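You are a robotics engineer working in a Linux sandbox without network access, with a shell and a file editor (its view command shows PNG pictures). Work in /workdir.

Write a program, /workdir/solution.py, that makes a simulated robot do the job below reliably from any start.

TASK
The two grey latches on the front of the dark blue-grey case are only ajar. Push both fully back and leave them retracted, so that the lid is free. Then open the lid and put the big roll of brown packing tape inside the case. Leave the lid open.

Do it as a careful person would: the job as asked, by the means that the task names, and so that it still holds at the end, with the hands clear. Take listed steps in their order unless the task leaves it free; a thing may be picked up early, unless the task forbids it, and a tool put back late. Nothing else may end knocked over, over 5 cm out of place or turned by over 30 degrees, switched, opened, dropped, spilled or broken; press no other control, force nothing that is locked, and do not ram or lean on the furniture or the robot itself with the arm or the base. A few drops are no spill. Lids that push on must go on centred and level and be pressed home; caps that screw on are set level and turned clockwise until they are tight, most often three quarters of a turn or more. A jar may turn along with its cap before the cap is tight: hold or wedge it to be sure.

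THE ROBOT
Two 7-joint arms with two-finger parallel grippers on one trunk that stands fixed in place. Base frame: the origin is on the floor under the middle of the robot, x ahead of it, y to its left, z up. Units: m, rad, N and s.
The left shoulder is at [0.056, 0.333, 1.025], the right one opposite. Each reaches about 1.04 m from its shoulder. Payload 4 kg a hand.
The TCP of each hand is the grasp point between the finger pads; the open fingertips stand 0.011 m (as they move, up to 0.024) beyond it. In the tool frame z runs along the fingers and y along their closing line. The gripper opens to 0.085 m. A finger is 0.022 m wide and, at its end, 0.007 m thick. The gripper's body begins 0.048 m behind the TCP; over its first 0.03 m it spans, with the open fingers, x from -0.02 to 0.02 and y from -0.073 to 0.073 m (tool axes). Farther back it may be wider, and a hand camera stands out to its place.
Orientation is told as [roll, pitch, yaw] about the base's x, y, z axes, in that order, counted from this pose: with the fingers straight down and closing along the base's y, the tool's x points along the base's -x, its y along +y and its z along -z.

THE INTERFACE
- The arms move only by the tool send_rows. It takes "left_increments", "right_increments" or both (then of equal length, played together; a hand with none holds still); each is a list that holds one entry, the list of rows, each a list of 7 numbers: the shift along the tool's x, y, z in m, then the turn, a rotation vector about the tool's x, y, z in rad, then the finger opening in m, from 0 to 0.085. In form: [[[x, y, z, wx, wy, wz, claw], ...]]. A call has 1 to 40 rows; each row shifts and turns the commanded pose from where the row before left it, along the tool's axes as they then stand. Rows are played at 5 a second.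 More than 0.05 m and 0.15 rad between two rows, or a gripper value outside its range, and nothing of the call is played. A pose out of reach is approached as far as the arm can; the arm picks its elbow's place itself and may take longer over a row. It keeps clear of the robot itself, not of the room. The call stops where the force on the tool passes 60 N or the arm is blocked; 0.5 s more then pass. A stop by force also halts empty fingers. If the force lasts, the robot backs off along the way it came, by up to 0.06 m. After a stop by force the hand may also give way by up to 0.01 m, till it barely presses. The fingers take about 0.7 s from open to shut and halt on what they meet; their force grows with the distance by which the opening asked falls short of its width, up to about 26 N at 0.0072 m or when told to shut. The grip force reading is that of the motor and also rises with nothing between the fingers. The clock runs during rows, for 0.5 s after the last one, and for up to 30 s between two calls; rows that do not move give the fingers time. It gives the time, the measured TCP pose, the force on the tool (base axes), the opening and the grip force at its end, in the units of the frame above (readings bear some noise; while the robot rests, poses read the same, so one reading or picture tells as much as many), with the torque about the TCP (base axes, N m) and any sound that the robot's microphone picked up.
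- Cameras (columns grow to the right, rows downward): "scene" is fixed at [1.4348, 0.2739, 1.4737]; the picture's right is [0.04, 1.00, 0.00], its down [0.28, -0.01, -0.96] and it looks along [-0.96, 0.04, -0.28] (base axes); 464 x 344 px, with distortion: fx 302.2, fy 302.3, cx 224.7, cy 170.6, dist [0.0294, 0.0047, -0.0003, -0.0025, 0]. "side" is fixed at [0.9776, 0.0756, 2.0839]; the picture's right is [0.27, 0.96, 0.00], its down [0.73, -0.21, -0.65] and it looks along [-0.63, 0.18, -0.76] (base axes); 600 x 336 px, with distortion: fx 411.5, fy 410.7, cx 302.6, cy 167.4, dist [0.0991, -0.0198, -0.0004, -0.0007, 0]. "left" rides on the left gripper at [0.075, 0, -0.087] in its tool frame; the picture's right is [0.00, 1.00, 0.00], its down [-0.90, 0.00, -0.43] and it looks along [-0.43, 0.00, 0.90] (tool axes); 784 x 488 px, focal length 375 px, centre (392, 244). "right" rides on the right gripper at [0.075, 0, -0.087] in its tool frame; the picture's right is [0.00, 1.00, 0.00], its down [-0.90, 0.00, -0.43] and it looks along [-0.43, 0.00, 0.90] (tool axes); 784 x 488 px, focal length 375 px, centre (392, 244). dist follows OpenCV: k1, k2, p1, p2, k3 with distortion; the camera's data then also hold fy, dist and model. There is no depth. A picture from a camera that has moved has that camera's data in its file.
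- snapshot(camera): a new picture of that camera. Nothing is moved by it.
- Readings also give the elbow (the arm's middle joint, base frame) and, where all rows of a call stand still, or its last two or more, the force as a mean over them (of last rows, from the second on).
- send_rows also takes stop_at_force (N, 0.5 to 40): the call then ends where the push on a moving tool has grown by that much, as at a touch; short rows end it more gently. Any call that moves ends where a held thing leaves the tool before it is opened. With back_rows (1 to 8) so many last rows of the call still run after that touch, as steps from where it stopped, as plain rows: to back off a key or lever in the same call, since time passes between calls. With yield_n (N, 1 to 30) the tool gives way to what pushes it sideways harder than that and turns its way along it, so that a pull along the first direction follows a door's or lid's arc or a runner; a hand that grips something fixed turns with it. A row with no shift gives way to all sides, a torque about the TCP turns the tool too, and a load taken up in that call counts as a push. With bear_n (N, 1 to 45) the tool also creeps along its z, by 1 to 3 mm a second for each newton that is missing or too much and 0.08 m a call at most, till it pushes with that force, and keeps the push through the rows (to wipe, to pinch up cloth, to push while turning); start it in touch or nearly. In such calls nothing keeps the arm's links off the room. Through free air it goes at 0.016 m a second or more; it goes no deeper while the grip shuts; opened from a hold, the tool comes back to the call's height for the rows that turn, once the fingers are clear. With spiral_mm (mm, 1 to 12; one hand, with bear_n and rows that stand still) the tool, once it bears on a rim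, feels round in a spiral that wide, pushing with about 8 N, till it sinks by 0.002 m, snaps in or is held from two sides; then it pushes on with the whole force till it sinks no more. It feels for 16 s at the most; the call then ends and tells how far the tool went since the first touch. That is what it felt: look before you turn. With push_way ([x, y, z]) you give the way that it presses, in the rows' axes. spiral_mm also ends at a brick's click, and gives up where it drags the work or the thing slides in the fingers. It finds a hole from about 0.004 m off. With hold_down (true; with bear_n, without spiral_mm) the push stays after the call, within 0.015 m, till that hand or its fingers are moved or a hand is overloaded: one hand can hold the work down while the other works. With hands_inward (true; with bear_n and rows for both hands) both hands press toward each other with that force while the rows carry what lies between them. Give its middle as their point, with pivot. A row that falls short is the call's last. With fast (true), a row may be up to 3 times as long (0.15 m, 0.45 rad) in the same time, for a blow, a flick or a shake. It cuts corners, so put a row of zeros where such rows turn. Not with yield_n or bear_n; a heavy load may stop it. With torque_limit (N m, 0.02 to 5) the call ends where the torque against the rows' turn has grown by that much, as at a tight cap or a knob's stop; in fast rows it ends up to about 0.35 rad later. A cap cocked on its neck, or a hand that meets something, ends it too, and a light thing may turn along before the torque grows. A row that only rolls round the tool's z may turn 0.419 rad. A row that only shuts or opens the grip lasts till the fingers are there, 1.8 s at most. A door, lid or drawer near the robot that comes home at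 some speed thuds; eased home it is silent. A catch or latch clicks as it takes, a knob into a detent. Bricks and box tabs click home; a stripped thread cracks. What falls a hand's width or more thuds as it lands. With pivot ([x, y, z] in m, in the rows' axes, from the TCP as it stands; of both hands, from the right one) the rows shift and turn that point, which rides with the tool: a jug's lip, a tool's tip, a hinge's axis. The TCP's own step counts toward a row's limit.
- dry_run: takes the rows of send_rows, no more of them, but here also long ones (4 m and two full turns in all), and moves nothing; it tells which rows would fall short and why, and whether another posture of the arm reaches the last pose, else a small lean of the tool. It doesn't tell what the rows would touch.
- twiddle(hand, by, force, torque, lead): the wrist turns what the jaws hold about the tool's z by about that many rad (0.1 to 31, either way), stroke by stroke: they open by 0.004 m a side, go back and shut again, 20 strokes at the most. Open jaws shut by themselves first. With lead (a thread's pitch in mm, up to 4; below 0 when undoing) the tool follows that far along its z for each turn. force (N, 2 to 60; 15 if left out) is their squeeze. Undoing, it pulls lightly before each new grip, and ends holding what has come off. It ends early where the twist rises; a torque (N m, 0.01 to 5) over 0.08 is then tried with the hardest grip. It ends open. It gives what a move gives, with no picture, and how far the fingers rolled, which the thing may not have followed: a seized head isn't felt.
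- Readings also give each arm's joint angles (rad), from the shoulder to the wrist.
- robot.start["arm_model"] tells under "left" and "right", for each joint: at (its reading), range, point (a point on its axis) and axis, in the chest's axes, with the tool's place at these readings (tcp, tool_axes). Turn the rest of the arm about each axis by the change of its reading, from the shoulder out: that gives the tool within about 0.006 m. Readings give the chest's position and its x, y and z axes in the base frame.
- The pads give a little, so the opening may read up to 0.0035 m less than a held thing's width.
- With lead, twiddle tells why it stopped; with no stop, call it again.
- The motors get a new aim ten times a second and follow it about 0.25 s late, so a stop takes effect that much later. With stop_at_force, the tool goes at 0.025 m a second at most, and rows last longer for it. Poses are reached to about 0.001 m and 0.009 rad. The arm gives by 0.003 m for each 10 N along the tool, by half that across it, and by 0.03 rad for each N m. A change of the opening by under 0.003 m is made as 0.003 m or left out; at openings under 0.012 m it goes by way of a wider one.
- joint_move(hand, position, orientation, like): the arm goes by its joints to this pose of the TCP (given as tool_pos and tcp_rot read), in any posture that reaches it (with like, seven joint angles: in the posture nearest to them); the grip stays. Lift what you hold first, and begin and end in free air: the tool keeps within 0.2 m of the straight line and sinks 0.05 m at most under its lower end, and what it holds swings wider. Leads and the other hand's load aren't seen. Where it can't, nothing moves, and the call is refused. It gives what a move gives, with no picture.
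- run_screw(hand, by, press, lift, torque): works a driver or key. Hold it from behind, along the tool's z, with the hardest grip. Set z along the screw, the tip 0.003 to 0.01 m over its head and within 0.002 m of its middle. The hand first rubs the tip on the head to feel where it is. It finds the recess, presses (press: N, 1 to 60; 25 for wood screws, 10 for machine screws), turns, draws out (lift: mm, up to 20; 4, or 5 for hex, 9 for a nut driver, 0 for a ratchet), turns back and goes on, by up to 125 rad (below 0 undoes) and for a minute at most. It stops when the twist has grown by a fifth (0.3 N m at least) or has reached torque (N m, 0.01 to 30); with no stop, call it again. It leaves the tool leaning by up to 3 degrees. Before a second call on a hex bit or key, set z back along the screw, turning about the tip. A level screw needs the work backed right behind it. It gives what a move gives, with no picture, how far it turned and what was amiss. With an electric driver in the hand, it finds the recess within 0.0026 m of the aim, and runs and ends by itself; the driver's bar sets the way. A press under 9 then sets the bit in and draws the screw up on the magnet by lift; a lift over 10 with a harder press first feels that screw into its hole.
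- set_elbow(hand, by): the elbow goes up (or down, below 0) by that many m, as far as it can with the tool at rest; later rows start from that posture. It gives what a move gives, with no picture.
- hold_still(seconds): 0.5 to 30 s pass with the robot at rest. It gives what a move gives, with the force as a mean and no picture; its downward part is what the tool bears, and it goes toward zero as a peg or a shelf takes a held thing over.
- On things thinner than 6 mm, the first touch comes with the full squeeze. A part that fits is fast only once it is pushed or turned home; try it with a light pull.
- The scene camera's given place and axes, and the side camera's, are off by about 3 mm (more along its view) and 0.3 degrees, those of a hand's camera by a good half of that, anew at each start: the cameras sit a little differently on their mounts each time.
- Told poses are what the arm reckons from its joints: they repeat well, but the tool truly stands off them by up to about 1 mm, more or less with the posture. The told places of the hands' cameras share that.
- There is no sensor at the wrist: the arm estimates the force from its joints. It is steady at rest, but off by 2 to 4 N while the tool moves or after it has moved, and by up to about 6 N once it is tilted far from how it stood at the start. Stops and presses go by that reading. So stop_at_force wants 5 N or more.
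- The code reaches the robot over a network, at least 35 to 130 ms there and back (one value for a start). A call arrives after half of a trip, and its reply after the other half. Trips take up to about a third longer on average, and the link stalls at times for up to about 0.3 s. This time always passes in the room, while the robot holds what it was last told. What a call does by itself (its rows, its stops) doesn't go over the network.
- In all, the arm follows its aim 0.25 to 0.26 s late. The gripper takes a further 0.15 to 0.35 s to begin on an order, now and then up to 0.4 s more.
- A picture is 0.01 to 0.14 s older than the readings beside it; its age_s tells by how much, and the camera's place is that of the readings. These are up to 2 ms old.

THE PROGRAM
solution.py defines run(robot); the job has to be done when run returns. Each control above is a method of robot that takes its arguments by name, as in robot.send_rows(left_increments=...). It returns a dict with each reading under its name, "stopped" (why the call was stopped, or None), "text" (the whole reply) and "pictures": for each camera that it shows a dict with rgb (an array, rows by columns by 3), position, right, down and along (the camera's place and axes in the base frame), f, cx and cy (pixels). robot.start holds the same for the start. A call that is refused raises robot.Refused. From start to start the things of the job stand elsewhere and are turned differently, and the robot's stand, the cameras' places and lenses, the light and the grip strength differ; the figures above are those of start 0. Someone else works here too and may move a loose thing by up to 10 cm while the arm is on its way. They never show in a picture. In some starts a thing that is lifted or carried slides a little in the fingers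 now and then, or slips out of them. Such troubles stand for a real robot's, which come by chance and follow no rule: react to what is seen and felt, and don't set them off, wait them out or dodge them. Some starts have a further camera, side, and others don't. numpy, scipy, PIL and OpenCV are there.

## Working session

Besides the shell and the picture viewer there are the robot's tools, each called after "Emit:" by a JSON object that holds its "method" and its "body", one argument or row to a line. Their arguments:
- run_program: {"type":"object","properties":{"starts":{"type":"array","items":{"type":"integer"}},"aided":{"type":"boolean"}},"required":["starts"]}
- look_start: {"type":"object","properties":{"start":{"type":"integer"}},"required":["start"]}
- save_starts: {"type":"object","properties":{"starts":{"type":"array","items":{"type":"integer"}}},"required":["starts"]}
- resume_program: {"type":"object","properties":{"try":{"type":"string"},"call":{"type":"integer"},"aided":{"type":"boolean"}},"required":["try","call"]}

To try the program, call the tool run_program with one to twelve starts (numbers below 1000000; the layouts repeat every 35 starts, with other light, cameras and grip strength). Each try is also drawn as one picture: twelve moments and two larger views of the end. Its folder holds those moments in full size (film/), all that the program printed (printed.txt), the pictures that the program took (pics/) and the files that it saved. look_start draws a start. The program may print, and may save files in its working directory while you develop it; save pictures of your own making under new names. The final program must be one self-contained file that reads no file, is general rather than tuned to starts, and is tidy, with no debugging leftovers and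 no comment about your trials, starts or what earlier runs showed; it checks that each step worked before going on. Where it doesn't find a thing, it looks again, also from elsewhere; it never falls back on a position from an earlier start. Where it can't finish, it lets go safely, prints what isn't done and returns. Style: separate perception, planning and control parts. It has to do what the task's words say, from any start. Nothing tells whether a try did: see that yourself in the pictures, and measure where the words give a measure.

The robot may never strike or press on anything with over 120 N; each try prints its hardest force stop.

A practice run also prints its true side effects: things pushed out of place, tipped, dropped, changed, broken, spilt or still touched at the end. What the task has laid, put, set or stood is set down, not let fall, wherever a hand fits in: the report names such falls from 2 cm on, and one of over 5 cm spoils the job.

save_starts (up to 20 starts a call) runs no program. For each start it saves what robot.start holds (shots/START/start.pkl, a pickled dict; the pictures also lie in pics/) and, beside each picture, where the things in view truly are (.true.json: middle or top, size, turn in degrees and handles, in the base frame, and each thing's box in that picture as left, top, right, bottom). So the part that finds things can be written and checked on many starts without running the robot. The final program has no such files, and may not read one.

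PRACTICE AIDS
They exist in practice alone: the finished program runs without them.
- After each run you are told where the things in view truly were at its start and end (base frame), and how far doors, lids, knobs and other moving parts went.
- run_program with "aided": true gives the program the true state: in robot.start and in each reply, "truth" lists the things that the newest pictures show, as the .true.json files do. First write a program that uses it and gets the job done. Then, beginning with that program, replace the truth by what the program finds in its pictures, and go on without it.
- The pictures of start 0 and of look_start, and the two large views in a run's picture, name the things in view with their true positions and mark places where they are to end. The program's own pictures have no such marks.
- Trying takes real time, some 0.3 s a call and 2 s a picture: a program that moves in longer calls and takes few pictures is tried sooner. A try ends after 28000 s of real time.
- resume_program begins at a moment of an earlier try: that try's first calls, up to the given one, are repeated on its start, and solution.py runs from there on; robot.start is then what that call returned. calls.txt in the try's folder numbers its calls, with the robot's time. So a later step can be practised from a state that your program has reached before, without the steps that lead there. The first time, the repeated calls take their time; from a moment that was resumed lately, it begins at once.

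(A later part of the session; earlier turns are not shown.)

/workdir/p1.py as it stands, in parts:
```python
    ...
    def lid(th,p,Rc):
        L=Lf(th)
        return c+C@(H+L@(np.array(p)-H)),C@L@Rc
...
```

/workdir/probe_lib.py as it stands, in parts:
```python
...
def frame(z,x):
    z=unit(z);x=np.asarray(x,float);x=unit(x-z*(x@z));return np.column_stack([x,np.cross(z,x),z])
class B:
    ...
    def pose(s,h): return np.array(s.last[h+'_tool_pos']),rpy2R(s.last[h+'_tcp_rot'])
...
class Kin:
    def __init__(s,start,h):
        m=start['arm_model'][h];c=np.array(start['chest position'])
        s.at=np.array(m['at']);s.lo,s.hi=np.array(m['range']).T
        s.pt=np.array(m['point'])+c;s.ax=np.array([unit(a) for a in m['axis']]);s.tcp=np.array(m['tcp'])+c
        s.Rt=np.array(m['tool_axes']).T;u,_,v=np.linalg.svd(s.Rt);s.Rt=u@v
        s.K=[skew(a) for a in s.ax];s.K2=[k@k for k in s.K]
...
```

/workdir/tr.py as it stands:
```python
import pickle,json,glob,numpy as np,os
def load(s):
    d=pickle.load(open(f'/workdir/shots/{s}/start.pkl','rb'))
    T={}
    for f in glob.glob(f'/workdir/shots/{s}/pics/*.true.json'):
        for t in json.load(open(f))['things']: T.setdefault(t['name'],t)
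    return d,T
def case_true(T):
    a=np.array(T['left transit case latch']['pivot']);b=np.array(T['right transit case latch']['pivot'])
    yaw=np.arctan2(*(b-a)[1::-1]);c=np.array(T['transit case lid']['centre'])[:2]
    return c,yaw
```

View /workdir/v/a.png

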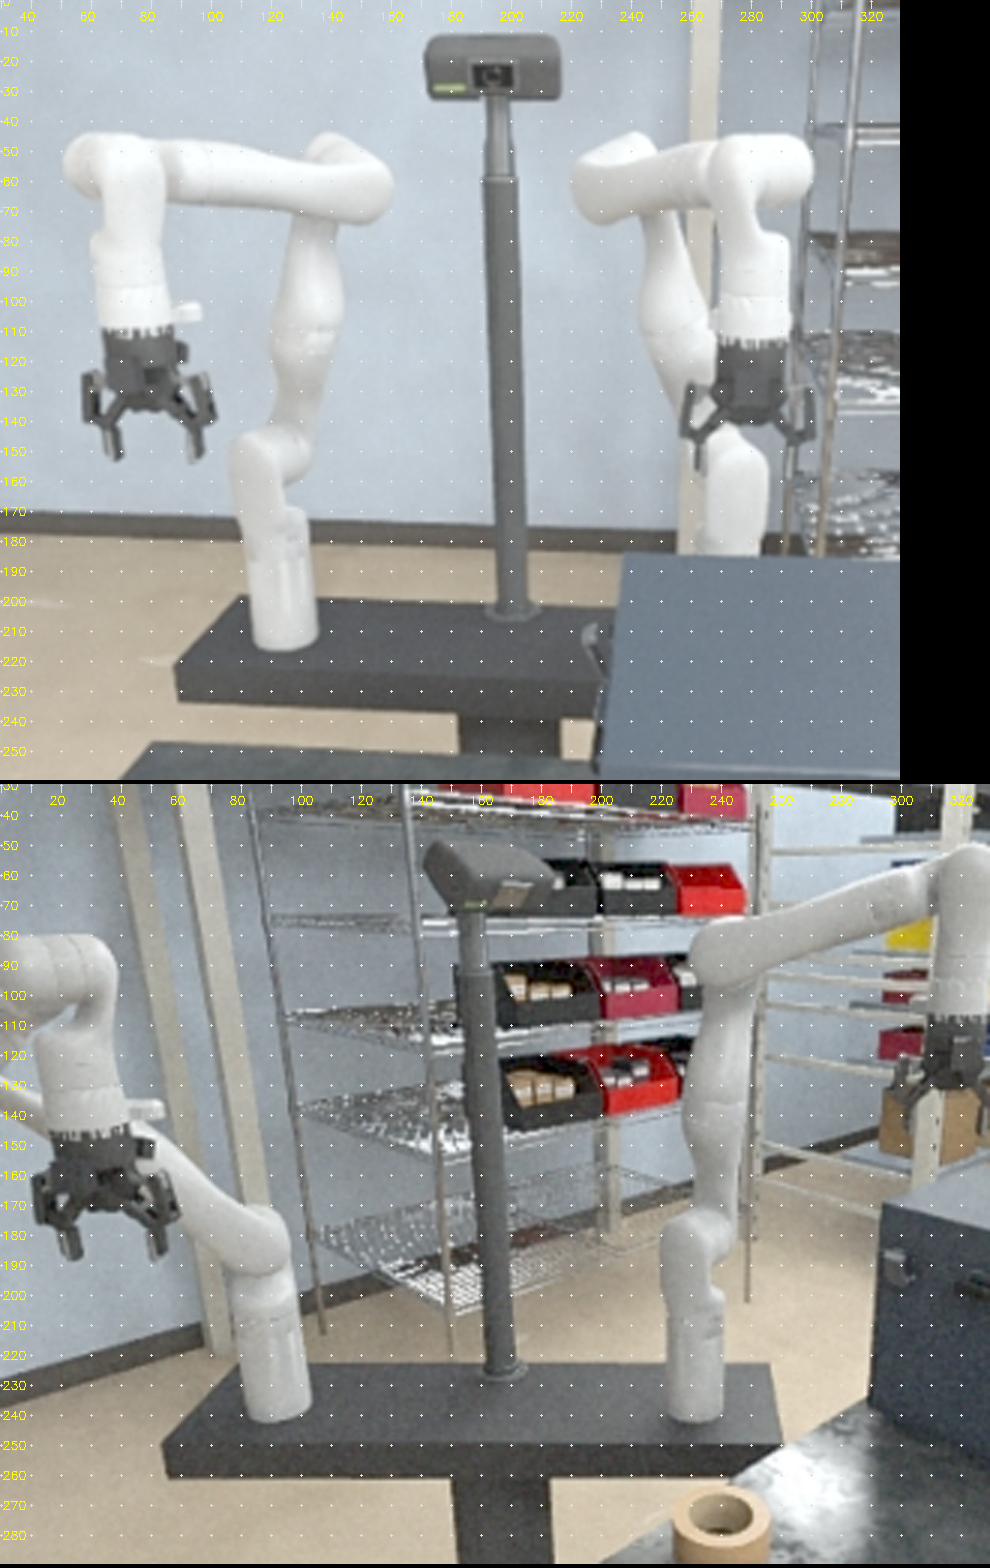

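```bash
mkdir -p /workdir/src; cd /workdir; cat > src/a_head.py <<'E'
"""Retract both latches of the transit case, open its lid and put the roll of tape inside.

Parts: geometry, perception, planning, control, and the task that ties them together.
The case frame has its origin on the floor under the middle of the case, x along the hinge
(to the right, seen from the front), y from the front to the back and z up.
"""
import itertools
from dataclasses import dataclass, replace

import cv2
import numpy as np
from scipy import ndimage
from scipy.optimize import least_squares
from scipy.spatial.transform import Rotation

# ======================================================================================
# Geometry: the shapes of the things, and small helpers
# ======================================================================================

HANDS = ("left", "right")
TABLE_Z = 0.80
CASE_HALF_X, CASE_HALF_Y, CASE_WALL = 0.175, 0.135, 0.006
RIM_Z, LID_TOP_Z, CASE_FLOOR_Z = 1.05, 1.12, 0.806
HINGE = np.array([0.0, 0.136, RIM_Z])
LID_STOP = np.radians(105)
LATCH_XS = (-0.13, 0.13)
LATCH_PIVOT_Y, LATCH_PIVOT_Z = -0.136, 1.022
LATCH_HALF_WIDTH, LATCH_LENGTH, LATCH_DEPTH = 0.014, 0.0445, 0.0145
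LATCH_AJAR, LATCH_STOP = np.radians(25), np.radians(80)
KEEPER_UNDERSIDE_Z = 1.051
ROLL_OUTER, ROLL_INNER, ROLL_HEIGHT = 0.057, 0.038, 0.048

X_AXIS, Y_AXIS, Z_AXIS = np.eye(3)
TOOL_DOWN = np.diag([-1.0, 1.0, -1.0])


def unit(v):
    v = np.asarray(v, float)
    return v / np.linalg.norm(v, axis=-1, keepdims=True)


def rotation(axis, angle):
    return Rotation.from_rotvec(np.asarray(axis, float) * angle).as_matrix()


def tool_axes(z, x_hint):
    """Axes of a tool that points along z, with its x as near to x_hint as can be."""
    z = unit(z)
    x = unit(x_hint - z * np.dot(x_hint, z))
    return np.column_stack([x, np.cross(z, x), z])


def heading(angle):
    return np.array([np.cos(angle), np.sin(angle), 0.0])


def lid_turn(angle):
    return rotation(X_AXIS, -angle)


def on_lid(points, angle):
    """Where points of the shut lid are, in the case frame, when the lid is open by angle."""
    return (np.asarray(points) - HINGE) @ lid_turn(angle).T + HINGE


def on_latch(x, out, up, angle):
    """A point of the latch at x, given from its pivot in the shut position, in the case frame."""
    c, s = np.cos(angle), np.sin(angle)
    return np.array([x, LATCH_PIVOT_Y - out * c - up * s, LATCH_PIVOT_Z + up * c - out * s])


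@dataclass(frozen=True)
class Pose:
    p: np.ndarray
    R: np.ndarray

    def shifted(self, by):
        return Pose(self.p + by, self.R)

    def backed(self, by):
        return Pose(self.p - by * self.R[:, 2], self.R)


@dataclass(frozen=True)
class Case:
    x: float
    y: float
    yaw: float
    dz: float = 0.0
    lid: float = 0.0

    @property
    def R(self):
        return rotation(Z_AXIS, self.yaw)

    @property
    def origin(self):
        return np.array([self.x, self.y, self.dz])

    def to_base(self, points):
        return np.asarray(points) @ self.R.T + self.origin

    def to_local(self, points):
        return (np.asarray(points) - self.origin) @ self.R

    def place(self, pose):
        return Pose(self.to_base(pose.p), self.R @ pose.R)


class Unfinished(Exception):
    """A step could not be done."""

E
cat > src/b_cam.py <<'E'

# ======================================================================================
# Perception
# ======================================================================================

class View:
    """One picture together with the geometry of its camera."""

    def __init__(self, picture):
        self.rgb = np.asarray(picture["rgb"])
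        self.position = np.asarray(picture["position"], float)
        self.axes = np.array([picture["right"], picture["down"], picture["along"]], float)
        self.focal = np.array([picture["f"], picture.get("fy", picture["f"])], float)
        self.centre = np.array([picture["cx"], picture["cy"]], float) - 0.5
        self.dist = np.asarray(picture.get("dist", np.zeros(5)), float)
        self.size = np.array(self.rgb.shape[1::-1])
        self.hidden = np.zeros(self.rgb.shape[:2], bool)
        smooth = cv2.GaussianBlur(self.rgb.astype(np.float32), (0, 0), 0.8)
        self.log = np.log(smooth + 12.0)

    def project(self, points):
        """Pixels of base-frame points, and whether each is in sight."""
        local = (points - self.position) @ self.axes.T
        depth = np.maximum(local[..., 2], 1e-3)
        x, y = local[..., 0] / depth, local[..., 1] / depth
        k1, k2, p1, p2, k3 = self.dist
        r2 = x * x + y * y
        ahead = (local[..., 2] > 0.03) & (r2 < 2.0)
        r2 = np.minimum(r2, 2.0)
        radial = 1 + r2 * (k1 + r2 * (k2 + r2 * k3))
        u = x * radial + 2 * p1 * x * y + p2 * (r2 + 2 * x * x)
        v = y * radial + 2 * p2 * x * y + p1 * (r2 + 2 * y * y)
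        pixels = np.stack([u, v], -1) * self.focal + self.centre
        inside = ahead & np.all((pixels > 2) & (pixels < self.size - 3), -1)
        col, row = self.index(pixels)
        return pixels, inside & ~self.hidden[row, col]

    def index(self, pixels):
        whole = np.clip(np.rint(pixels), 0, self.size - 1).astype(np.intp)
        return whole[..., 0], whole[..., 1]

    def sample(self, image, pixels):
        """Bilinear values of an image with channels at the given pixels."""
        where = [pixels[..., 1], pixels[..., 0]]
        return np.stack([ndimage.map_coordinates(image[..., c], where, order=1, mode="nearest")
                         for c in range(image.shape[2])], -1)

    def rays(self, pixels):
        matrix = np.array([[self.focal[0], 0, self.centre[0]], [0, self.focal[1], self.centre[1]], [0, 0, 1]])
        flat = cv2.undistortPoints(np.asarray(pixels, float).reshape(-1, 1, 2), matrix, self.dist)[:, 0]
        return unit(np.column_stack([flat, np.ones(len(flat))]) @ self.axes)

    def on_plane(self, pixels, z):
        rays = self.rays(pixels)
        return self.position + rays * (z - self.position[2]) / rays[:, 2:]

E
cat > t2.py <<'E'
exec(open('src/a_head.py').read()+open('src/b_cam.py').read())
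from tr import *
a=View(load(8)[0]['pictures']['scene']);b=View(load(7)[0]['pictures']['scene']);c=View(load(2)[0]['pictures']['side'])
print(a.on_plane([[200,202],[88,222],[108,198]],0.74), b.on_plane([[167,225],[54,250],[260,249],[257,223]],.74))
for v,px in((a,[[194,11],[171,22],[217,22],[194,33]]),(b,[[160,48],[141,57],[185,66],[158,72]])):
    r=v.rays(px);print((v.position+r*((-.08-v.position[0])/r[:,:1])).round(3))
# colours of the case faces
for s in range(0,40,2):
    d,T=load(s);c,yaw=case_true(T);K=Case(*c,yaw);o=[]
    for cam in('scene','side'):
        v=View(d['pictures'][cam]);px,ok=v.project(K.to_base([[0,0,1.12],[.1,0,1.12],[0,-.135,.92],[.175,0,.95]]))
        o.append(np.exp(v.sample(v.log,px)).round().astype(int)-12)
    print(s,*[x.tolist() for x in o])
E
python3 t2.py
```

```text
[[-1.00640859e-01  6.78889870e-04  7.40000000e-01]
 [ 1.50340920e-01 -4.53528115e-01  7.40000000e-01]
 [-1.07611269e-01 -4.66208940e-01  7.40000000e-01]] [[-0.05550958 -0.00727037  0.74      ]
 [ 0.17386986 -0.4620916   0.74      ]
 [ 0.16056161  0.45138084  0.74      ]
 [-0.08229009  0.45891131  0.74      ]]
[[-8.000e-02 -1.000e-03  1.601e+00]
 [-8.000e-02 -9.800e-02  1.559e+00]
 [-8.000e-02  9.300e-02  1.560e+00]
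 [-8.000e-02 -3.000e-03  1.518e+00]]
[[-0.08   0.009  1.59 ]
 [-0.08  -0.077  1.553]
 [-0.08   0.114  1.517]
 [-0.08  -0.007  1.491]]
0 [[107, 114, 124], [100, 108, 119], [27, 33, 39], [55, 64, 73]] [[97, 104, 113], [92, 100, 109], [23, 29, 35], [27, 33, 40]]
2 [[98, 100, 104], [100, 101, 104], [26, 30, 35], [28, 31, 36]] [[133, 131, 132], [133, 133, 133], [38, 40, 43], [48, 56, 61]]
4 [[80, 87, 100], [87, 93, 105], [46, 45, 47], [46, 56, 67]] [[100, 103, 114], [90, 94, 106], [19, 23, 29], [39, 41, 45]]
6 [[78, 87, 97], [84, 91, 102], [36, 37, 38], [39, 48, 57]] [[84, 91, 96], [81, 88, 93], [19, 24, 28], [22, 27, 31]]
8 [[71, 83, 97], [73, 86, 99], [57, 65, 74], [52, 64, 77]] [[167, 164, 167], [157, 155, 158], [32, 36, 42], [76, 81, 90]]
10 [[99, 107, 115], [96, 103, 112], [24, 29, 34], [50, 58, 67]] [[97, 103, 108], [91, 97, 103], [19, 24, 28], [23, 29, 33]]
12 [[91, 101, 117], [97, 106, 122], [40, 43, 48], [44, 53, 66]] [[105, 114, 124], [100, 109, 120], [22, 28, 34], [48, 56, 66]]
14 [[128, 131, 136], [117, 122, 128], [31, 35, 38], [63, 68, 75]] [[98, 105, 112], [101, 107, 115], [22, 26, 31], [97, 104, 111]]
16 [[96, 102, 107], [105, 111, 115], [33, 36, 39], [45, 55, 64]] [[60, 70, 78], [63, 72, 79], [54, 64, 72], [35, 44, 53]]
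18 [[132, 136, 144], [117, 122, 132], [25, 30, 37], [49, 57, 67]] [[74, 77, 82], [72, 76, 83], [15, 21, 25], [21, 23, 28]]
20 [[98, 106, 114], [112, 120, 128], [53, 56, 60], [54, 64, 77]] [[119, 122, 129], [112, 115, 123], [31, 35, 41], [85, 88, 93]]
22 [[85, 91, 103], [91, 98, 109], [30, 30, 30], [44, 52, 61]] [[105, 103, 109], [103, 103, 108], [22, 22, 25], [47, 50, 55]]
24 [[71, 82, 94], [75, 85, 95], [20, 28, 35], [25, 30, 36]] [[67, 74, 81], [73, 79, 84], [60, 67, 74], [35, 42, 48]]
26 [[146, 146, 144], [149, 149, 147], [40, 45, 50], [62, 69, 78]] [[107, 114, 121], [105, 112, 120], [34, 40, 47], [41, 48, 54]]
28 [[122, 119, 116], [106, 106, 104], [30, 32, 34], [58, 61, 63]] [[73, 80, 85], [73, 80, 86], [65, 73, 81], [46, 53, 59]]
30 [[98, 96, 100], [107, 105, 108], [42, 41, 42], [56, 60, 66]] [[84, 85, 90], [81, 82, 89], [18, 22, 26], [22, 26, 29]]
32 [[132, 138, 142], [121, 128, 134], [35, 40, 45], [71, 83, 91]] [[160, 165, 170], [157, 162, 167], [35, 39, 45], [59, 70, 82]]
34 [[109, 117, 121], [117, 123, 128], [36, 39, 42], [45, 53, 60]] [[114, 116, 116], [116, 118, 117], [33, 34, 34], [41, 46, 50]]
36 [[139, 137, 143], [147, 147, 152], [32, 34, 40], [46, 54, 65]] [[90, 101, 114], [92, 102, 117], [97, 106, 118], [91, 102, 115]]
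38 [[82, 84, 87], [82, 84, 87], [18, 21, 23], [19, 22, 24]] [[89, 88, 92], [96, 94, 97], [24, 22, 22], [42, 46, 50]]
```

```bash
cd /workdir; cat > src/c_case.py <<'E'

@dataclass(frozen=True)
class Box:
    """A box in the case frame; with a lid angle, it rides on the lid."""
    low: tuple
    high: tuple
    lid: float = 0.0

    def own(self, points):
        return on_lid(points, -self.lid) if self.lid else np.asarray(points)

    def distance(self, points):
        middle, half = np.add(self.low, self.high) / 2, np.subtract(self.high, self.low) / 2
        d = np.abs(self.own(points) - middle) - half
        return np.linalg.norm(np.maximum(d, 0), axis=-1) + np.minimum(d.max(-1), 0)

    def blocks(self, eye, points, shrink=0.004):
        """Whether the box stands between the eye and each point."""
        start = self.own(eye)
        step = self.own(points) - start + 1e-9
        t0, t1 = (np.add(self.low, shrink) - start) / step, (np.subtract(self.high, shrink) - start) / step
        enter, leave = np.minimum(t0, t1).max(-1), np.maximum(t0, t1).min(-1)
        return (enter < leave) & (enter < 1) & (leave > 0)

    def edges(self, spacing, bevel=0.001):
        """Points along the twelve edges, and the edge's direction at each."""
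        low, high = np.add(self.low, bevel), np.subtract(self.high, bevel)
        points, directions = [], []
        for axis in range(3):
            others = [a for a in range(3) if a != axis]
            count = max(2, int((high[axis] - low[axis]) / spacing))
            for ends in itertools.product((low, high), repeat=2):
                run = np.zeros((count, 3))
                run[:, axis] = low[axis] + (high[axis] - low[axis]) * (np.arange(count) + 0.5) / count
                run[:, others] = ends[0][others[0]], ends[1][others[1]]
                points.append(run)
                directions.append(np.tile(np.eye(3)[axis], (count, 1)))
        return on_lid(np.vstack(points), self.lid), np.vstack(directions) @ lid_turn(self.lid).T


def body_box(top=RIM_Z):
    return Box((-CASE_HALF_X, -CASE_HALF_Y, TABLE_Z), (CASE_HALF_X, CASE_HALF_Y, top))


def lid_box(angle):
    return Box((-CASE_HALF_X, -CASE_HALF_Y, RIM_Z), (CASE_HALF_X, CASE_HALF_Y, LID_TOP_Z), angle)


def case_boxes(lid):
    return [body_box(), lid_box(lid)] if lid else [body_box(LID_TOP_Z)]


def visible_edges(view, case, boxes, spacing):
    """The points on the edges of the boxes that this view shows (case frame), and their directions."""
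    points, directions = map(np.vstack, zip(*(box.edges(spacing) for box in boxes)))
    eye = case.to_local(view.position)
    seen = view.project(case.to_base(points))[1]
    for box in case_boxes(case.lid):
        seen &= ~box.blocks(eye, points)
    return points[seen], directions[seen]


def edge_profiles(view, points, directions, offsets):
    """Strength of the colour step across an edge, at these pixel offsets from each of its points."""
    pixels = view.project(points)[0]
    along = unit(view.project(points + 0.002 * directions)[0] - pixels + 1e-9)
    across = along[:, ::-1] * [1, -1]
    spots = (pixels[:, None, None] + offsets[:, None, None] * across[:, None, None]
             + np.array([-3.0, -1.0, 1.0, 3.0])[:, None] * along[:, None, None])
    half = 0.75 * across[:, None, None]
    step = (view.sample(view.log, spots + half) - view.sample(view.log, spots - half)).mean(2)
    return np.sqrt((step ** 2).mean(-1)), pixels, across


def edge_support(view, case, boxes):
    """Number of the model's edge points in sight, and how many of them lie on an edge of the picture."""
    points, directions = visible_edges(view, case, boxes, 0.015)
    if not len(points):
        return 0, 0.0
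    strength = edge_profiles(view, case.to_base(points), directions @ case.R.T, np.arange(-1.5, 1.6, 0.5))[0]
    return len(points), float(np.clip((strength.max(1) - 0.02) / 0.05, 0, 1).sum())


def fit_case(views, case, reaches=(0.02, 0.01, 0.005, 0.003), fit_height=False):
    """Draw the model's edges onto those of the pictures, searching ever nearer to the model."""
    for reach in reaches:
        matches = []
        for view in views:
            points, directions = visible_edges(view, case, case_boxes(case.lid), 0.01)
            if len(points) < 10:
                continue
            world = case.to_base(points)
            metres_per_pixel = (world - view.position) @ view.axes[2] / view.focal[0]
            span = max(2.5, reach / np.median(metres_per_pixel))
            offsets = np.arange(-span, span + 0.01, 0.25 if span < 6 else 0.5)
            strength, pixels, across = edge_profiles(view, world, directions @ case.R.T, offsets)
            best = (strength * np.exp(-0.7 * (offsets / span) ** 2)).argmax(1)
            weight = np.clip((strength[np.arange(len(best)), best] - 0.015) / 0.06, 0, 1)
            weight[(best == 0) | (best == len(offsets) - 1)] = 0
            matches.append((view, points, pixels + offsets[best, None] * across, across, weight / span))
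        if not matches:
            return case

        def moved(d):
            return replace(case, x=case.x + d[0], y=case.y + d[1], yaw=case.yaw + d[2], dz=case.dz + d[3] * fit_height)

        def residuals(d):
            trial = moved(d)
            parts = [((view.project(trial.to_base(points))[0] - found) * across).sum(1) * weight
                     for view, points, found, across, weight in matches]
            return np.concatenate(parts + [10 * d])

        case = moved(least_squares(residuals, np.zeros(4), loss="cauchy", f_scale=0.25, x_scale=0.01).x)
    return case


def blemish_map(view):
    """Per pixel, from 0 to 1: how unlike the plain, cool grey of the case the picture is."""
    soft = cv2.GaussianBlur(view.log, (0, 0), 1.0)
    slope = np.sqrt((cv2.Sobel(soft, cv2.CV_32F, 1, 0) ** 2 + cv2.Sobel(soft, cv2.CV_32F, 0, 1) ** 2).mean(2)) / 8
    warmth = soft[..., 0] - soft[..., 2]
    return np.maximum(np.clip((slope - 0.008) / 0.02, 0, 1), np.clip((warmth - 0.08) / 0.1, 0, 1))


def oriented_edge_maps(view, bins=12):
    """For each direction of a line: from 0 to 1, how clearly such a line passes near each pixel."""
    gx, gy = (cv2.Sobel(view.log, cv2.CV_32F, *order) / 8 for order in ((1, 0), (0, 1)))
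    maps = []
    for angle in np.arange(bins) * np.pi / bins:
        across = np.sqrt(((gy * np.cos(angle) - gx * np.sin(angle)) ** 2).mean(2))
        along = np.sqrt(((gx * np.cos(angle) + gy * np.sin(angle)) ** 2).mean(2))
        clear = np.clip((across - 2.0 * along - 0.01) / 0.05, 0, 1).astype(np.float32)
        maps.append(cv2.dilate(cv2.GaussianBlur(clear, (0, 0), 0.8), np.ones((5, 5), np.uint8)))
    return np.array(maps)


def search_case(views, count=8):
    """The likeliest places of the shut case on the table, from a search over all within reach."""
    grid = np.stack(np.meshgrid(np.arange(-0.5, 1.3, 0.02), np.arange(-1.4, 1.4, 0.02), [0.0]), -1).reshape(-1, 3)
    grid = grid[(np.hypot(grid[:, 0], grid[:, 1]) > 0.35) & (np.hypot(grid[:, 0], grid[:, 1]) < 1.4)]
    blemishes = [blemish_map(view) for view in views]
    disc = np.array([r * heading(a) + LID_TOP_Z * Z_AXIS for r in (0.04, 0.1) for a in np.arange(10) * np.pi / 5])
    bad, seen = np.zeros(len(grid)), np.zeros(len(grid))
    for view, blemish in zip(views, blemishes):
        pixels, ok = view.project(grid[:, None] + disc)
        bad += (blemish[view.index(pixels)[::-1]] * ok).sum(1)
        seen += ok.sum(1)
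    grid = grid[(seen >= 8) & (bad < 0.3 * seen)]
    if not len(grid):
        return []

    box = body_box(LID_TOP_Z)
    points, directions = box.edges(0.04)
    top = np.array([[x, y, LID_TOP_Z] for x in np.linspace(-0.145, 0.145, 7) for y in np.linspace(-0.105, 0.105, 5)])
    middle, half = np.add(box.low, box.high) / 2, np.subtract(box.high, box.low) / 2
    outward = np.sign(points - middle) * (directions == 0)
    yaws = np.radians(np.arange(0, 180, 4))
    score = np.zeros((len(yaws), len(grid)))
    for view, blemish in zip(views, blemishes):
        maps = oriented_edge_maps(view)
        for i, yaw in enumerate(yaws):
            R = rotation(Z_AXIS, yaw)
            world = grid[:, None] + points @ R.T
            pixels, ok = view.project(world)
            eye = (view.position - grid) @ R - middle
            ok &= (eye[:, None] * outward > half).any(-1)
            run = view.project(world + 0.01 * directions @ R.T)[0] - pixels
            which = np.rint(np.arctan2(run[..., 1], run[..., 0]) * len(maps) / np.pi).astype(int) % len(maps)
            score[i] += ((maps[(which, *view.index(pixels)[::-1])] - 0.25) * ok).sum(1)
            pixels, ok = view.project(grid[:, None] + top @ R.T)
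            score[i] += ((0.2 - blemish[view.index(pixels)[::-1]]) * ok).sum(1)
    found = []
    for _ in range(count):
        i, j = np.unravel_index(score.argmax(), score.shape)
        found.append(Case(grid[j, 0], grid[j, 1], yaws[i]))
        score[np.ix_(np.abs(np.sin(yaws - yaws[i])) < 0.2, np.linalg.norm(grid - grid[j], axis=1) < 0.05)] = -1e9
    return found


def case_evidence(views, case):
    """How well the pictures bear out a case at this place: clear edges around plain faces."""
    faces = [[x, y, LID_TOP_Z] for x in np.linspace(-0.155, 0.155, 10) for y in np.linspace(-0.115, 0.115, 8)]
    for z in np.linspace(0.85, 0.98, 4):
        faces += [[x, s * CASE_HALF_Y, z] for x in np.linspace(-0.15, 0.15, 6) for s in (-1, 1)]
        faces += [[s * CASE_HALF_X, y, z] for y in np.linspace(-0.11, 0.11, 5) for s in (-1, 1)]
    faces = np.array(faces)
    total, count = 0.0, 0
    for view in views:
        in_sight, on_edge = edge_support(view, case, case_boxes(0))
        pixels, ok = view.project(case.to_base(faces))
        ok &= ~body_box(LID_TOP_Z).blocks(case.to_local(view.position), faces)
        total += on_edge - blemish_map(view)[view.index(pixels[ok])[::-1]].sum()
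        count += in_sight
    return total / (count + 30)


def find_case(views):
    """The shut case (its front and back not yet told apart) and how sure that is, or None."""
    fits = [fit_case(views, guess) for guess in search_case(views)]
    rated = [(case_evidence(views, case), case) for case in fits]
    return max(rated, key=lambda entry: entry[0], default=(0.0, None))

E
cat > src/e_arm.py <<'E'

# ======================================================================================
# Planning
# ======================================================================================

FINGER_HALF_WIDTH = 0.011
OPEN, OPEN_TIP, SHUT_TIP = 0.085, 0.011, 0.0235
CAMERA_IN_TOOL = np.array([0.075, 0.0, -0.087])
CAMERA_AXES_IN_TOOL = np.array([[0.0, -0.902, -0.431], [1.0, 0.0, 0.0], [0.0, -0.431, 0.902]])

# Balls (x, y, z, radius in the tool frame) that cover the hand behind its fingers, and the wrist.
HAND_BALLS = np.array(
    [[0, y, -0.072, 0.024] for y in (-0.05, -0.025, 0, 0.025, 0.05)]
    + [[0, 0, z, 0.043] for z in (-0.105, -0.135)]
    + [[0, 0, z, 0.048] for z in (-0.17, -0.21, -0.25)]
    + [[0.075, 0, -0.1, 0.033], [0.055, -0.025, -0.165, 0.025], [0.055, 0.025, -0.165, 0.025]])
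# Balls along the arm: from joint, to joint, share of the way, radius.
LINK_BALLS = ([(1, 3, t, 0.055) for t in np.linspace(0.2, 0.85, 5)] + [(3, 5, 0.0, 0.07)]
              + [(3, 5, t, 0.05) for t in np.linspace(0.2, 0.8, 4)] + [(3, 5, 1.0, 0.062)])
BALL_RADII = np.r_[[ball[3] for ball in LINK_BALLS], HAND_BALLS[:, 3]]


class Arm:
    """Kinematics of one arm. Every method takes whole batches of postures."""

    def __init__(self, start, hand):
        model, chest = start["arm_model"][hand], np.asarray(start["chest position"], float)
        self.hand = hand
        self.rest = np.asarray(model["at"], float)
        self.low, self.high = np.asarray(model["range"], float).T
        self.points = np.asarray(model["point"], float) + chest
        self.axes = unit(model["axis"])
        self.tcp = np.asarray(model["tcp"], float) + chest
        self.tool = Rotation.from_matrix(np.asarray(model["tool_axes"], float).T).as_matrix()
        self.cross = np.array([np.cross(np.eye(3), axis) for axis in self.axes])
        self.shoulder = np.array([*self.points[0, :2], self.points[1, 2]])

    def forward(self, q):
        """TCP, tool axes, and the places and axes of the joints."""
        turn = np.asarray(q) - self.rest
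        R, shift = np.broadcast_to(np.eye(3), turn.shape[:-1] + (3, 3)), 0.0
        points, axes = [], []
        for i, cross in enumerate(self.cross):
            points.append(R @ self.points[i] + shift)
            axes.append(R @ self.axes[i])
            angle = turn[..., i, None, None]
            R = R @ (np.eye(3) + np.sin(angle) * cross + (1 - np.cos(angle)) * (cross @ cross))
            shift = points[-1] - R @ self.points[i]
        return R @ self.tcp + shift, R @ self.tool, np.stack(points, -2), np.stack(axes, -2)

    def pose(self, q):
        return Pose(*self.forward(q)[:2])

    def solve(self, q, p, R, steps, settle=0.0):
        """Follow the shortest way in the joints to the poses (p, R), as the robot does.

        With settle, the spare freedom is used to draw the joints off their ends.
        Gives the postures and what is left of the error (m)."""
        for step in range(steps + 1):
            tcp, axes_now, points, axes = self.forward(q)
            turn = Rotation.from_matrix(R @ axes_now.swapaxes(-1, -2)).as_rotvec()
            error = np.concatenate([p - tcp, 0.25 * turn], -1)
            if step == steps:
                return q, np.linalg.norm(error, axis=-1)
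            J = np.concatenate([np.cross(axes, tcp[:, None] - points), 0.25 * axes], -1).swapaxes(-1, -2)
            drift = -(settle if step < steps - 5 else 0.0) * ((2 * q - self.low - self.high) / (self.high - self.low)) ** 3
            wanted = error - (J @ drift[..., None])[..., 0]
            dq = drift + (J.swapaxes(-1, -2) @ np.linalg.solve(J @ J.swapaxes(-1, -2) + 2e-4 * np.eye(6), wanted[..., None]))[..., 0]
            q = np.clip(q + dq * np.minimum(1, 0.5 / (np.abs(dq).max(-1, keepdims=True) + 1e-9)), self.low, self.high)

    def room(self, q):
        """How far the nearest joint is from its end (rad); a stretched elbow counts as at its end."""
        room = np.minimum(q - self.low, self.high - q)
        room[..., 3] = np.minimum(q[..., 3] - 0.25, self.high[3] - q[..., 3] + 0.1)
        return room.min(-1)

    def balls(self, q):
        """Centres of the balls that cover arm and hand, and the point between the fingertips."""
        tcp, R, points, _ = self.forward(q)
        links = np.stack([points[..., a, :] * (1 - t) + points[..., b, :] * t for a, b, t, _ in LINK_BALLS], -2)
        hand = tcp[..., None, :] + HAND_BALLS[:, :3] @ R.swapaxes(-1, -2)
        return np.concatenate([links, hand], -2), tcp

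E
cat > t3.py <<'E'
exec(''.join(open('src/'+f).read() for f in ['a_head.py','b_cam.py','c_case.py','e_arm.py']))
from tr import *
import time,sys
def mask(view,d):
    m=np.zeros(view.hidden.shape,np.uint8)
    for h in HANDS:
        A=Arm(d,h);c,tcp=A.balls(np.array(d[h+'_joint angles']));c=np.vstack([c,tcp+[0,.04,.02],tcp+[0,-.04,.02]]);r=np.r_[BALL_RADII,.035,.035]
        px,ok=view.project(c);dep=(c-view.position)@view.axes[2]
        for p,rr,z in zip(px,r,dep):
            if z>.1: cv2.circle(m,(int(p[0]),int(p[1])),int(rr*1.15/z*view.focal[0]),1,-1)
    view.hidden=m>0
for s in range(40):
    d,T=load(s);c,yaw=case_true(T);o=[]
    for cams in (['scene'],['scene','side']):
        vs=[View(d['pictures'][k]) for k in cams]
        for v in vs: mask(v,d)
        t=time.time();fits=[fit_case(vs,g) for g in search_case(vs)]
        r=sorted([(case_evidence(vs,k),k) for k in fits],key=lambda e:-e[0]);e,k=r[0]
        other=max([a for a,b in r if np.hypot(b.x-k.x,b.y-k.y)>.03 or abs(np.sin(b.yaw-k.yaw))>.1],default=0)
        o.append('%.2f (%.2f) %5.1f %5.1f %5.1f° %.1fs'%(e,other,(k.x-c[0])*1e3,(k.y-c[1])*1e3,(np.degrees(k.yaw-yaw)+90)%180-90,time.time()-t))
    print(s,' | '.join(o))
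E
python3 t3.py
```

```text
0 0.57 (0.38)   9.7  -2.9  -0.3° 1.0s | 0.71 (0.47)  -0.5   2.1  -0.5° 1.4s
1 0.73 (0.45)  -4.7   2.4  -0.2° 1.3s | 0.79 (0.51)  -2.8   2.3  -0.5° 2.3s
2 0.52 (0.51)  -4.9   0.2   0.7° 1.1s | 0.69 (0.53)  -6.1  -4.6   0.1° 1.8s
3 0.77 (0.64)  10.5   2.1  -0.5° 0.9s | 0.75 (0.55)   2.3   2.7   1.2° 1.6s
4 0.70 (0.39)  -7.7  -0.9   0.0° 2.4s | 0.74 (0.53)  -1.9   4.2  -0.3° 3.4s
5 0.67 (0.46)   4.1   3.3  -0.0° 0.9s | 0.77 (0.51)   6.0  -0.8  -0.3° 1.6s
6 0.67 (0.48)  13.4  -3.6   0.0° 0.9s | 0.72 (0.42)   2.8  -1.0   0.1° 1.5s
7 0.59 (0.46)   1.5  -6.5  -0.6° 0.7s | 0.72 (0.49)  -3.8   0.3  -0.7° 1.6s
8 0.73 (0.51)  -3.6   6.2  -0.3° 1.7s | 0.81 (0.49)  -2.6   5.3  -0.4° 2.7s
9 0.79 (0.49)   0.0   4.7  -0.6° 0.9s | 0.87 (0.49)   0.8   2.3  -0.3° 1.4s
10 0.63 (0.39)   7.9  -0.4  -0.4° 0.7s | 0.75 (0.45)   2.7   7.0   0.0° 1.1s
11 0.65 (0.49)   4.1 -11.2  -1.0° 1.0s | 0.73 (0.46)  -0.3  -0.3  -0.5° 2.8s
12 0.69 (0.42)   0.3  -0.5   0.1° 1.5s | 0.76 (0.46)   2.7  -6.6  -0.6° 1.4s
13 0.69 (0.60)  -1.7   2.4  -0.2° 0.8s | 0.76 (0.61)   2.7   0.7  -0.6° 1.3s
14 0.64 (0.47)  -5.7  -5.6  -0.6° 0.7s | 0.75 (0.41)  -1.3  -3.5  -0.5° 1.3s
15 0.76 (0.48)  -8.7   4.4   0.6° 1.5s | 0.80 (0.46)  -0.1   3.0  -0.6° 2.5s
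16 0.81 (0.43)   5.8   1.3  -0.5° 0.9s | 0.82 (0.40)   4.8  -1.0  -0.9° 1.5s
17 0.71 (0.46)   0.6   4.7   0.0° 0.9s | 0.77 (0.47)   0.8   1.9  -0.1° 1.5s
18 0.70 (0.48)  -5.2   2.7  -0.3° 1.2s | 0.73 (0.40)  -2.8   1.5  -0.3° 1.4s
19 0.74 (0.48)   1.5   0.3  -0.3° 1.2s | 0.79 (0.46)   3.6  -1.1  -0.5° 2.1s
20 0.69 (0.43)   2.1  -3.1  -0.1° 1.0s | 0.77 (0.50)   1.8  -0.5  -0.4° 1.9s
21 0.69 (0.55)   5.6   5.6  -0.4° 0.8s | 0.78 (0.50)   4.1   2.2  -0.5° 1.3s
22 0.65 (0.46)   7.8  -6.2  -0.7° 1.2s | 0.74 (0.44)   4.0  -0.1  -0.0° 1.5s
23 0.57 (0.52)   4.6 -29.8   0.9° 0.6s | 0.67 (0.46)   0.0  -1.8   0.2° 4.3s
24 0.62 (0.47)   0.4  -8.5   0.6° 0.7s | 0.74 (0.45)   3.4  -2.3   0.2° 1.2s
25 0.72 (0.47)  -0.7  -5.2  -0.0° 0.8s | 0.81 (0.43)  -0.8  -3.0  -0.3° 1.6s
26 0.67 (0.53)  -0.2   9.1  -0.5° 1.2s | 0.77 (0.45)   4.0   6.8   0.1° 1.9s
27 0.58 (0.50)   0.0   6.6  -0.4° 0.6s | 0.72 (0.55)   0.1   6.7  -0.4° 1.1s
28 0.68 (0.52)   2.7  11.2  -0.4° 0.9s | 0.78 (0.51)   1.2   3.8  -0.7° 1.6s
29 0.56 (0.49)  -3.8  17.4  -0.9° 1.2s | 0.71 (0.47)   1.0   4.4  -0.0° 2.0s
30 0.71 (0.50)   5.6  -2.6   0.0° 0.9s | 0.76 (0.53)   0.1  -0.6   0.0° 1.3s
31 0.74 (0.45)  -2.0   9.2  -0.4° 1.4s | 0.78 (0.45)  -3.3   7.3  -0.1° 2.1s
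32 0.73 (0.47)   0.6   9.5  -0.6° 0.9s | 0.81 (0.44)  -0.3   5.0  -0.2° 2.0s
33 0.47 (0.39)   2.3  -7.0   3.4° 2.2s | 0.77 (0.47)   3.0   3.4  -0.2° 2.6s
34 0.76 (0.45)   5.8   4.9  -0.3° 1.1s | 0.81 (0.47)   5.8  -0.0  -0.3° 1.7s
35 0.79 (0.40)  -3.8   6.0  -0.1° 1.8s | 0.84 (0.46)   0.2   7.5  -0.4° 2.7s
36 0.66 (0.47)  -2.4   2.0  -0.3° 0.8s | 0.79 (0.47)  -0.8  -1.1  -0.6° 1.4s
37 0.69 (0.51)   7.3   5.1  -0.0° 1.6s | 0.77 (0.44)   2.5   4.3  -0.1° 3.1s
38 0.63 (0.59)  -6.0  -2.0   1.2° 0.8s | 0.73 (0.54)   0.7   2.6  -0.2° 1.3s
39 0.70 (0.48)  -1.6   0.6   0.0° 2.1s | 0.76 (0.49)   1.4   1.5   0.3° 3.3s
```

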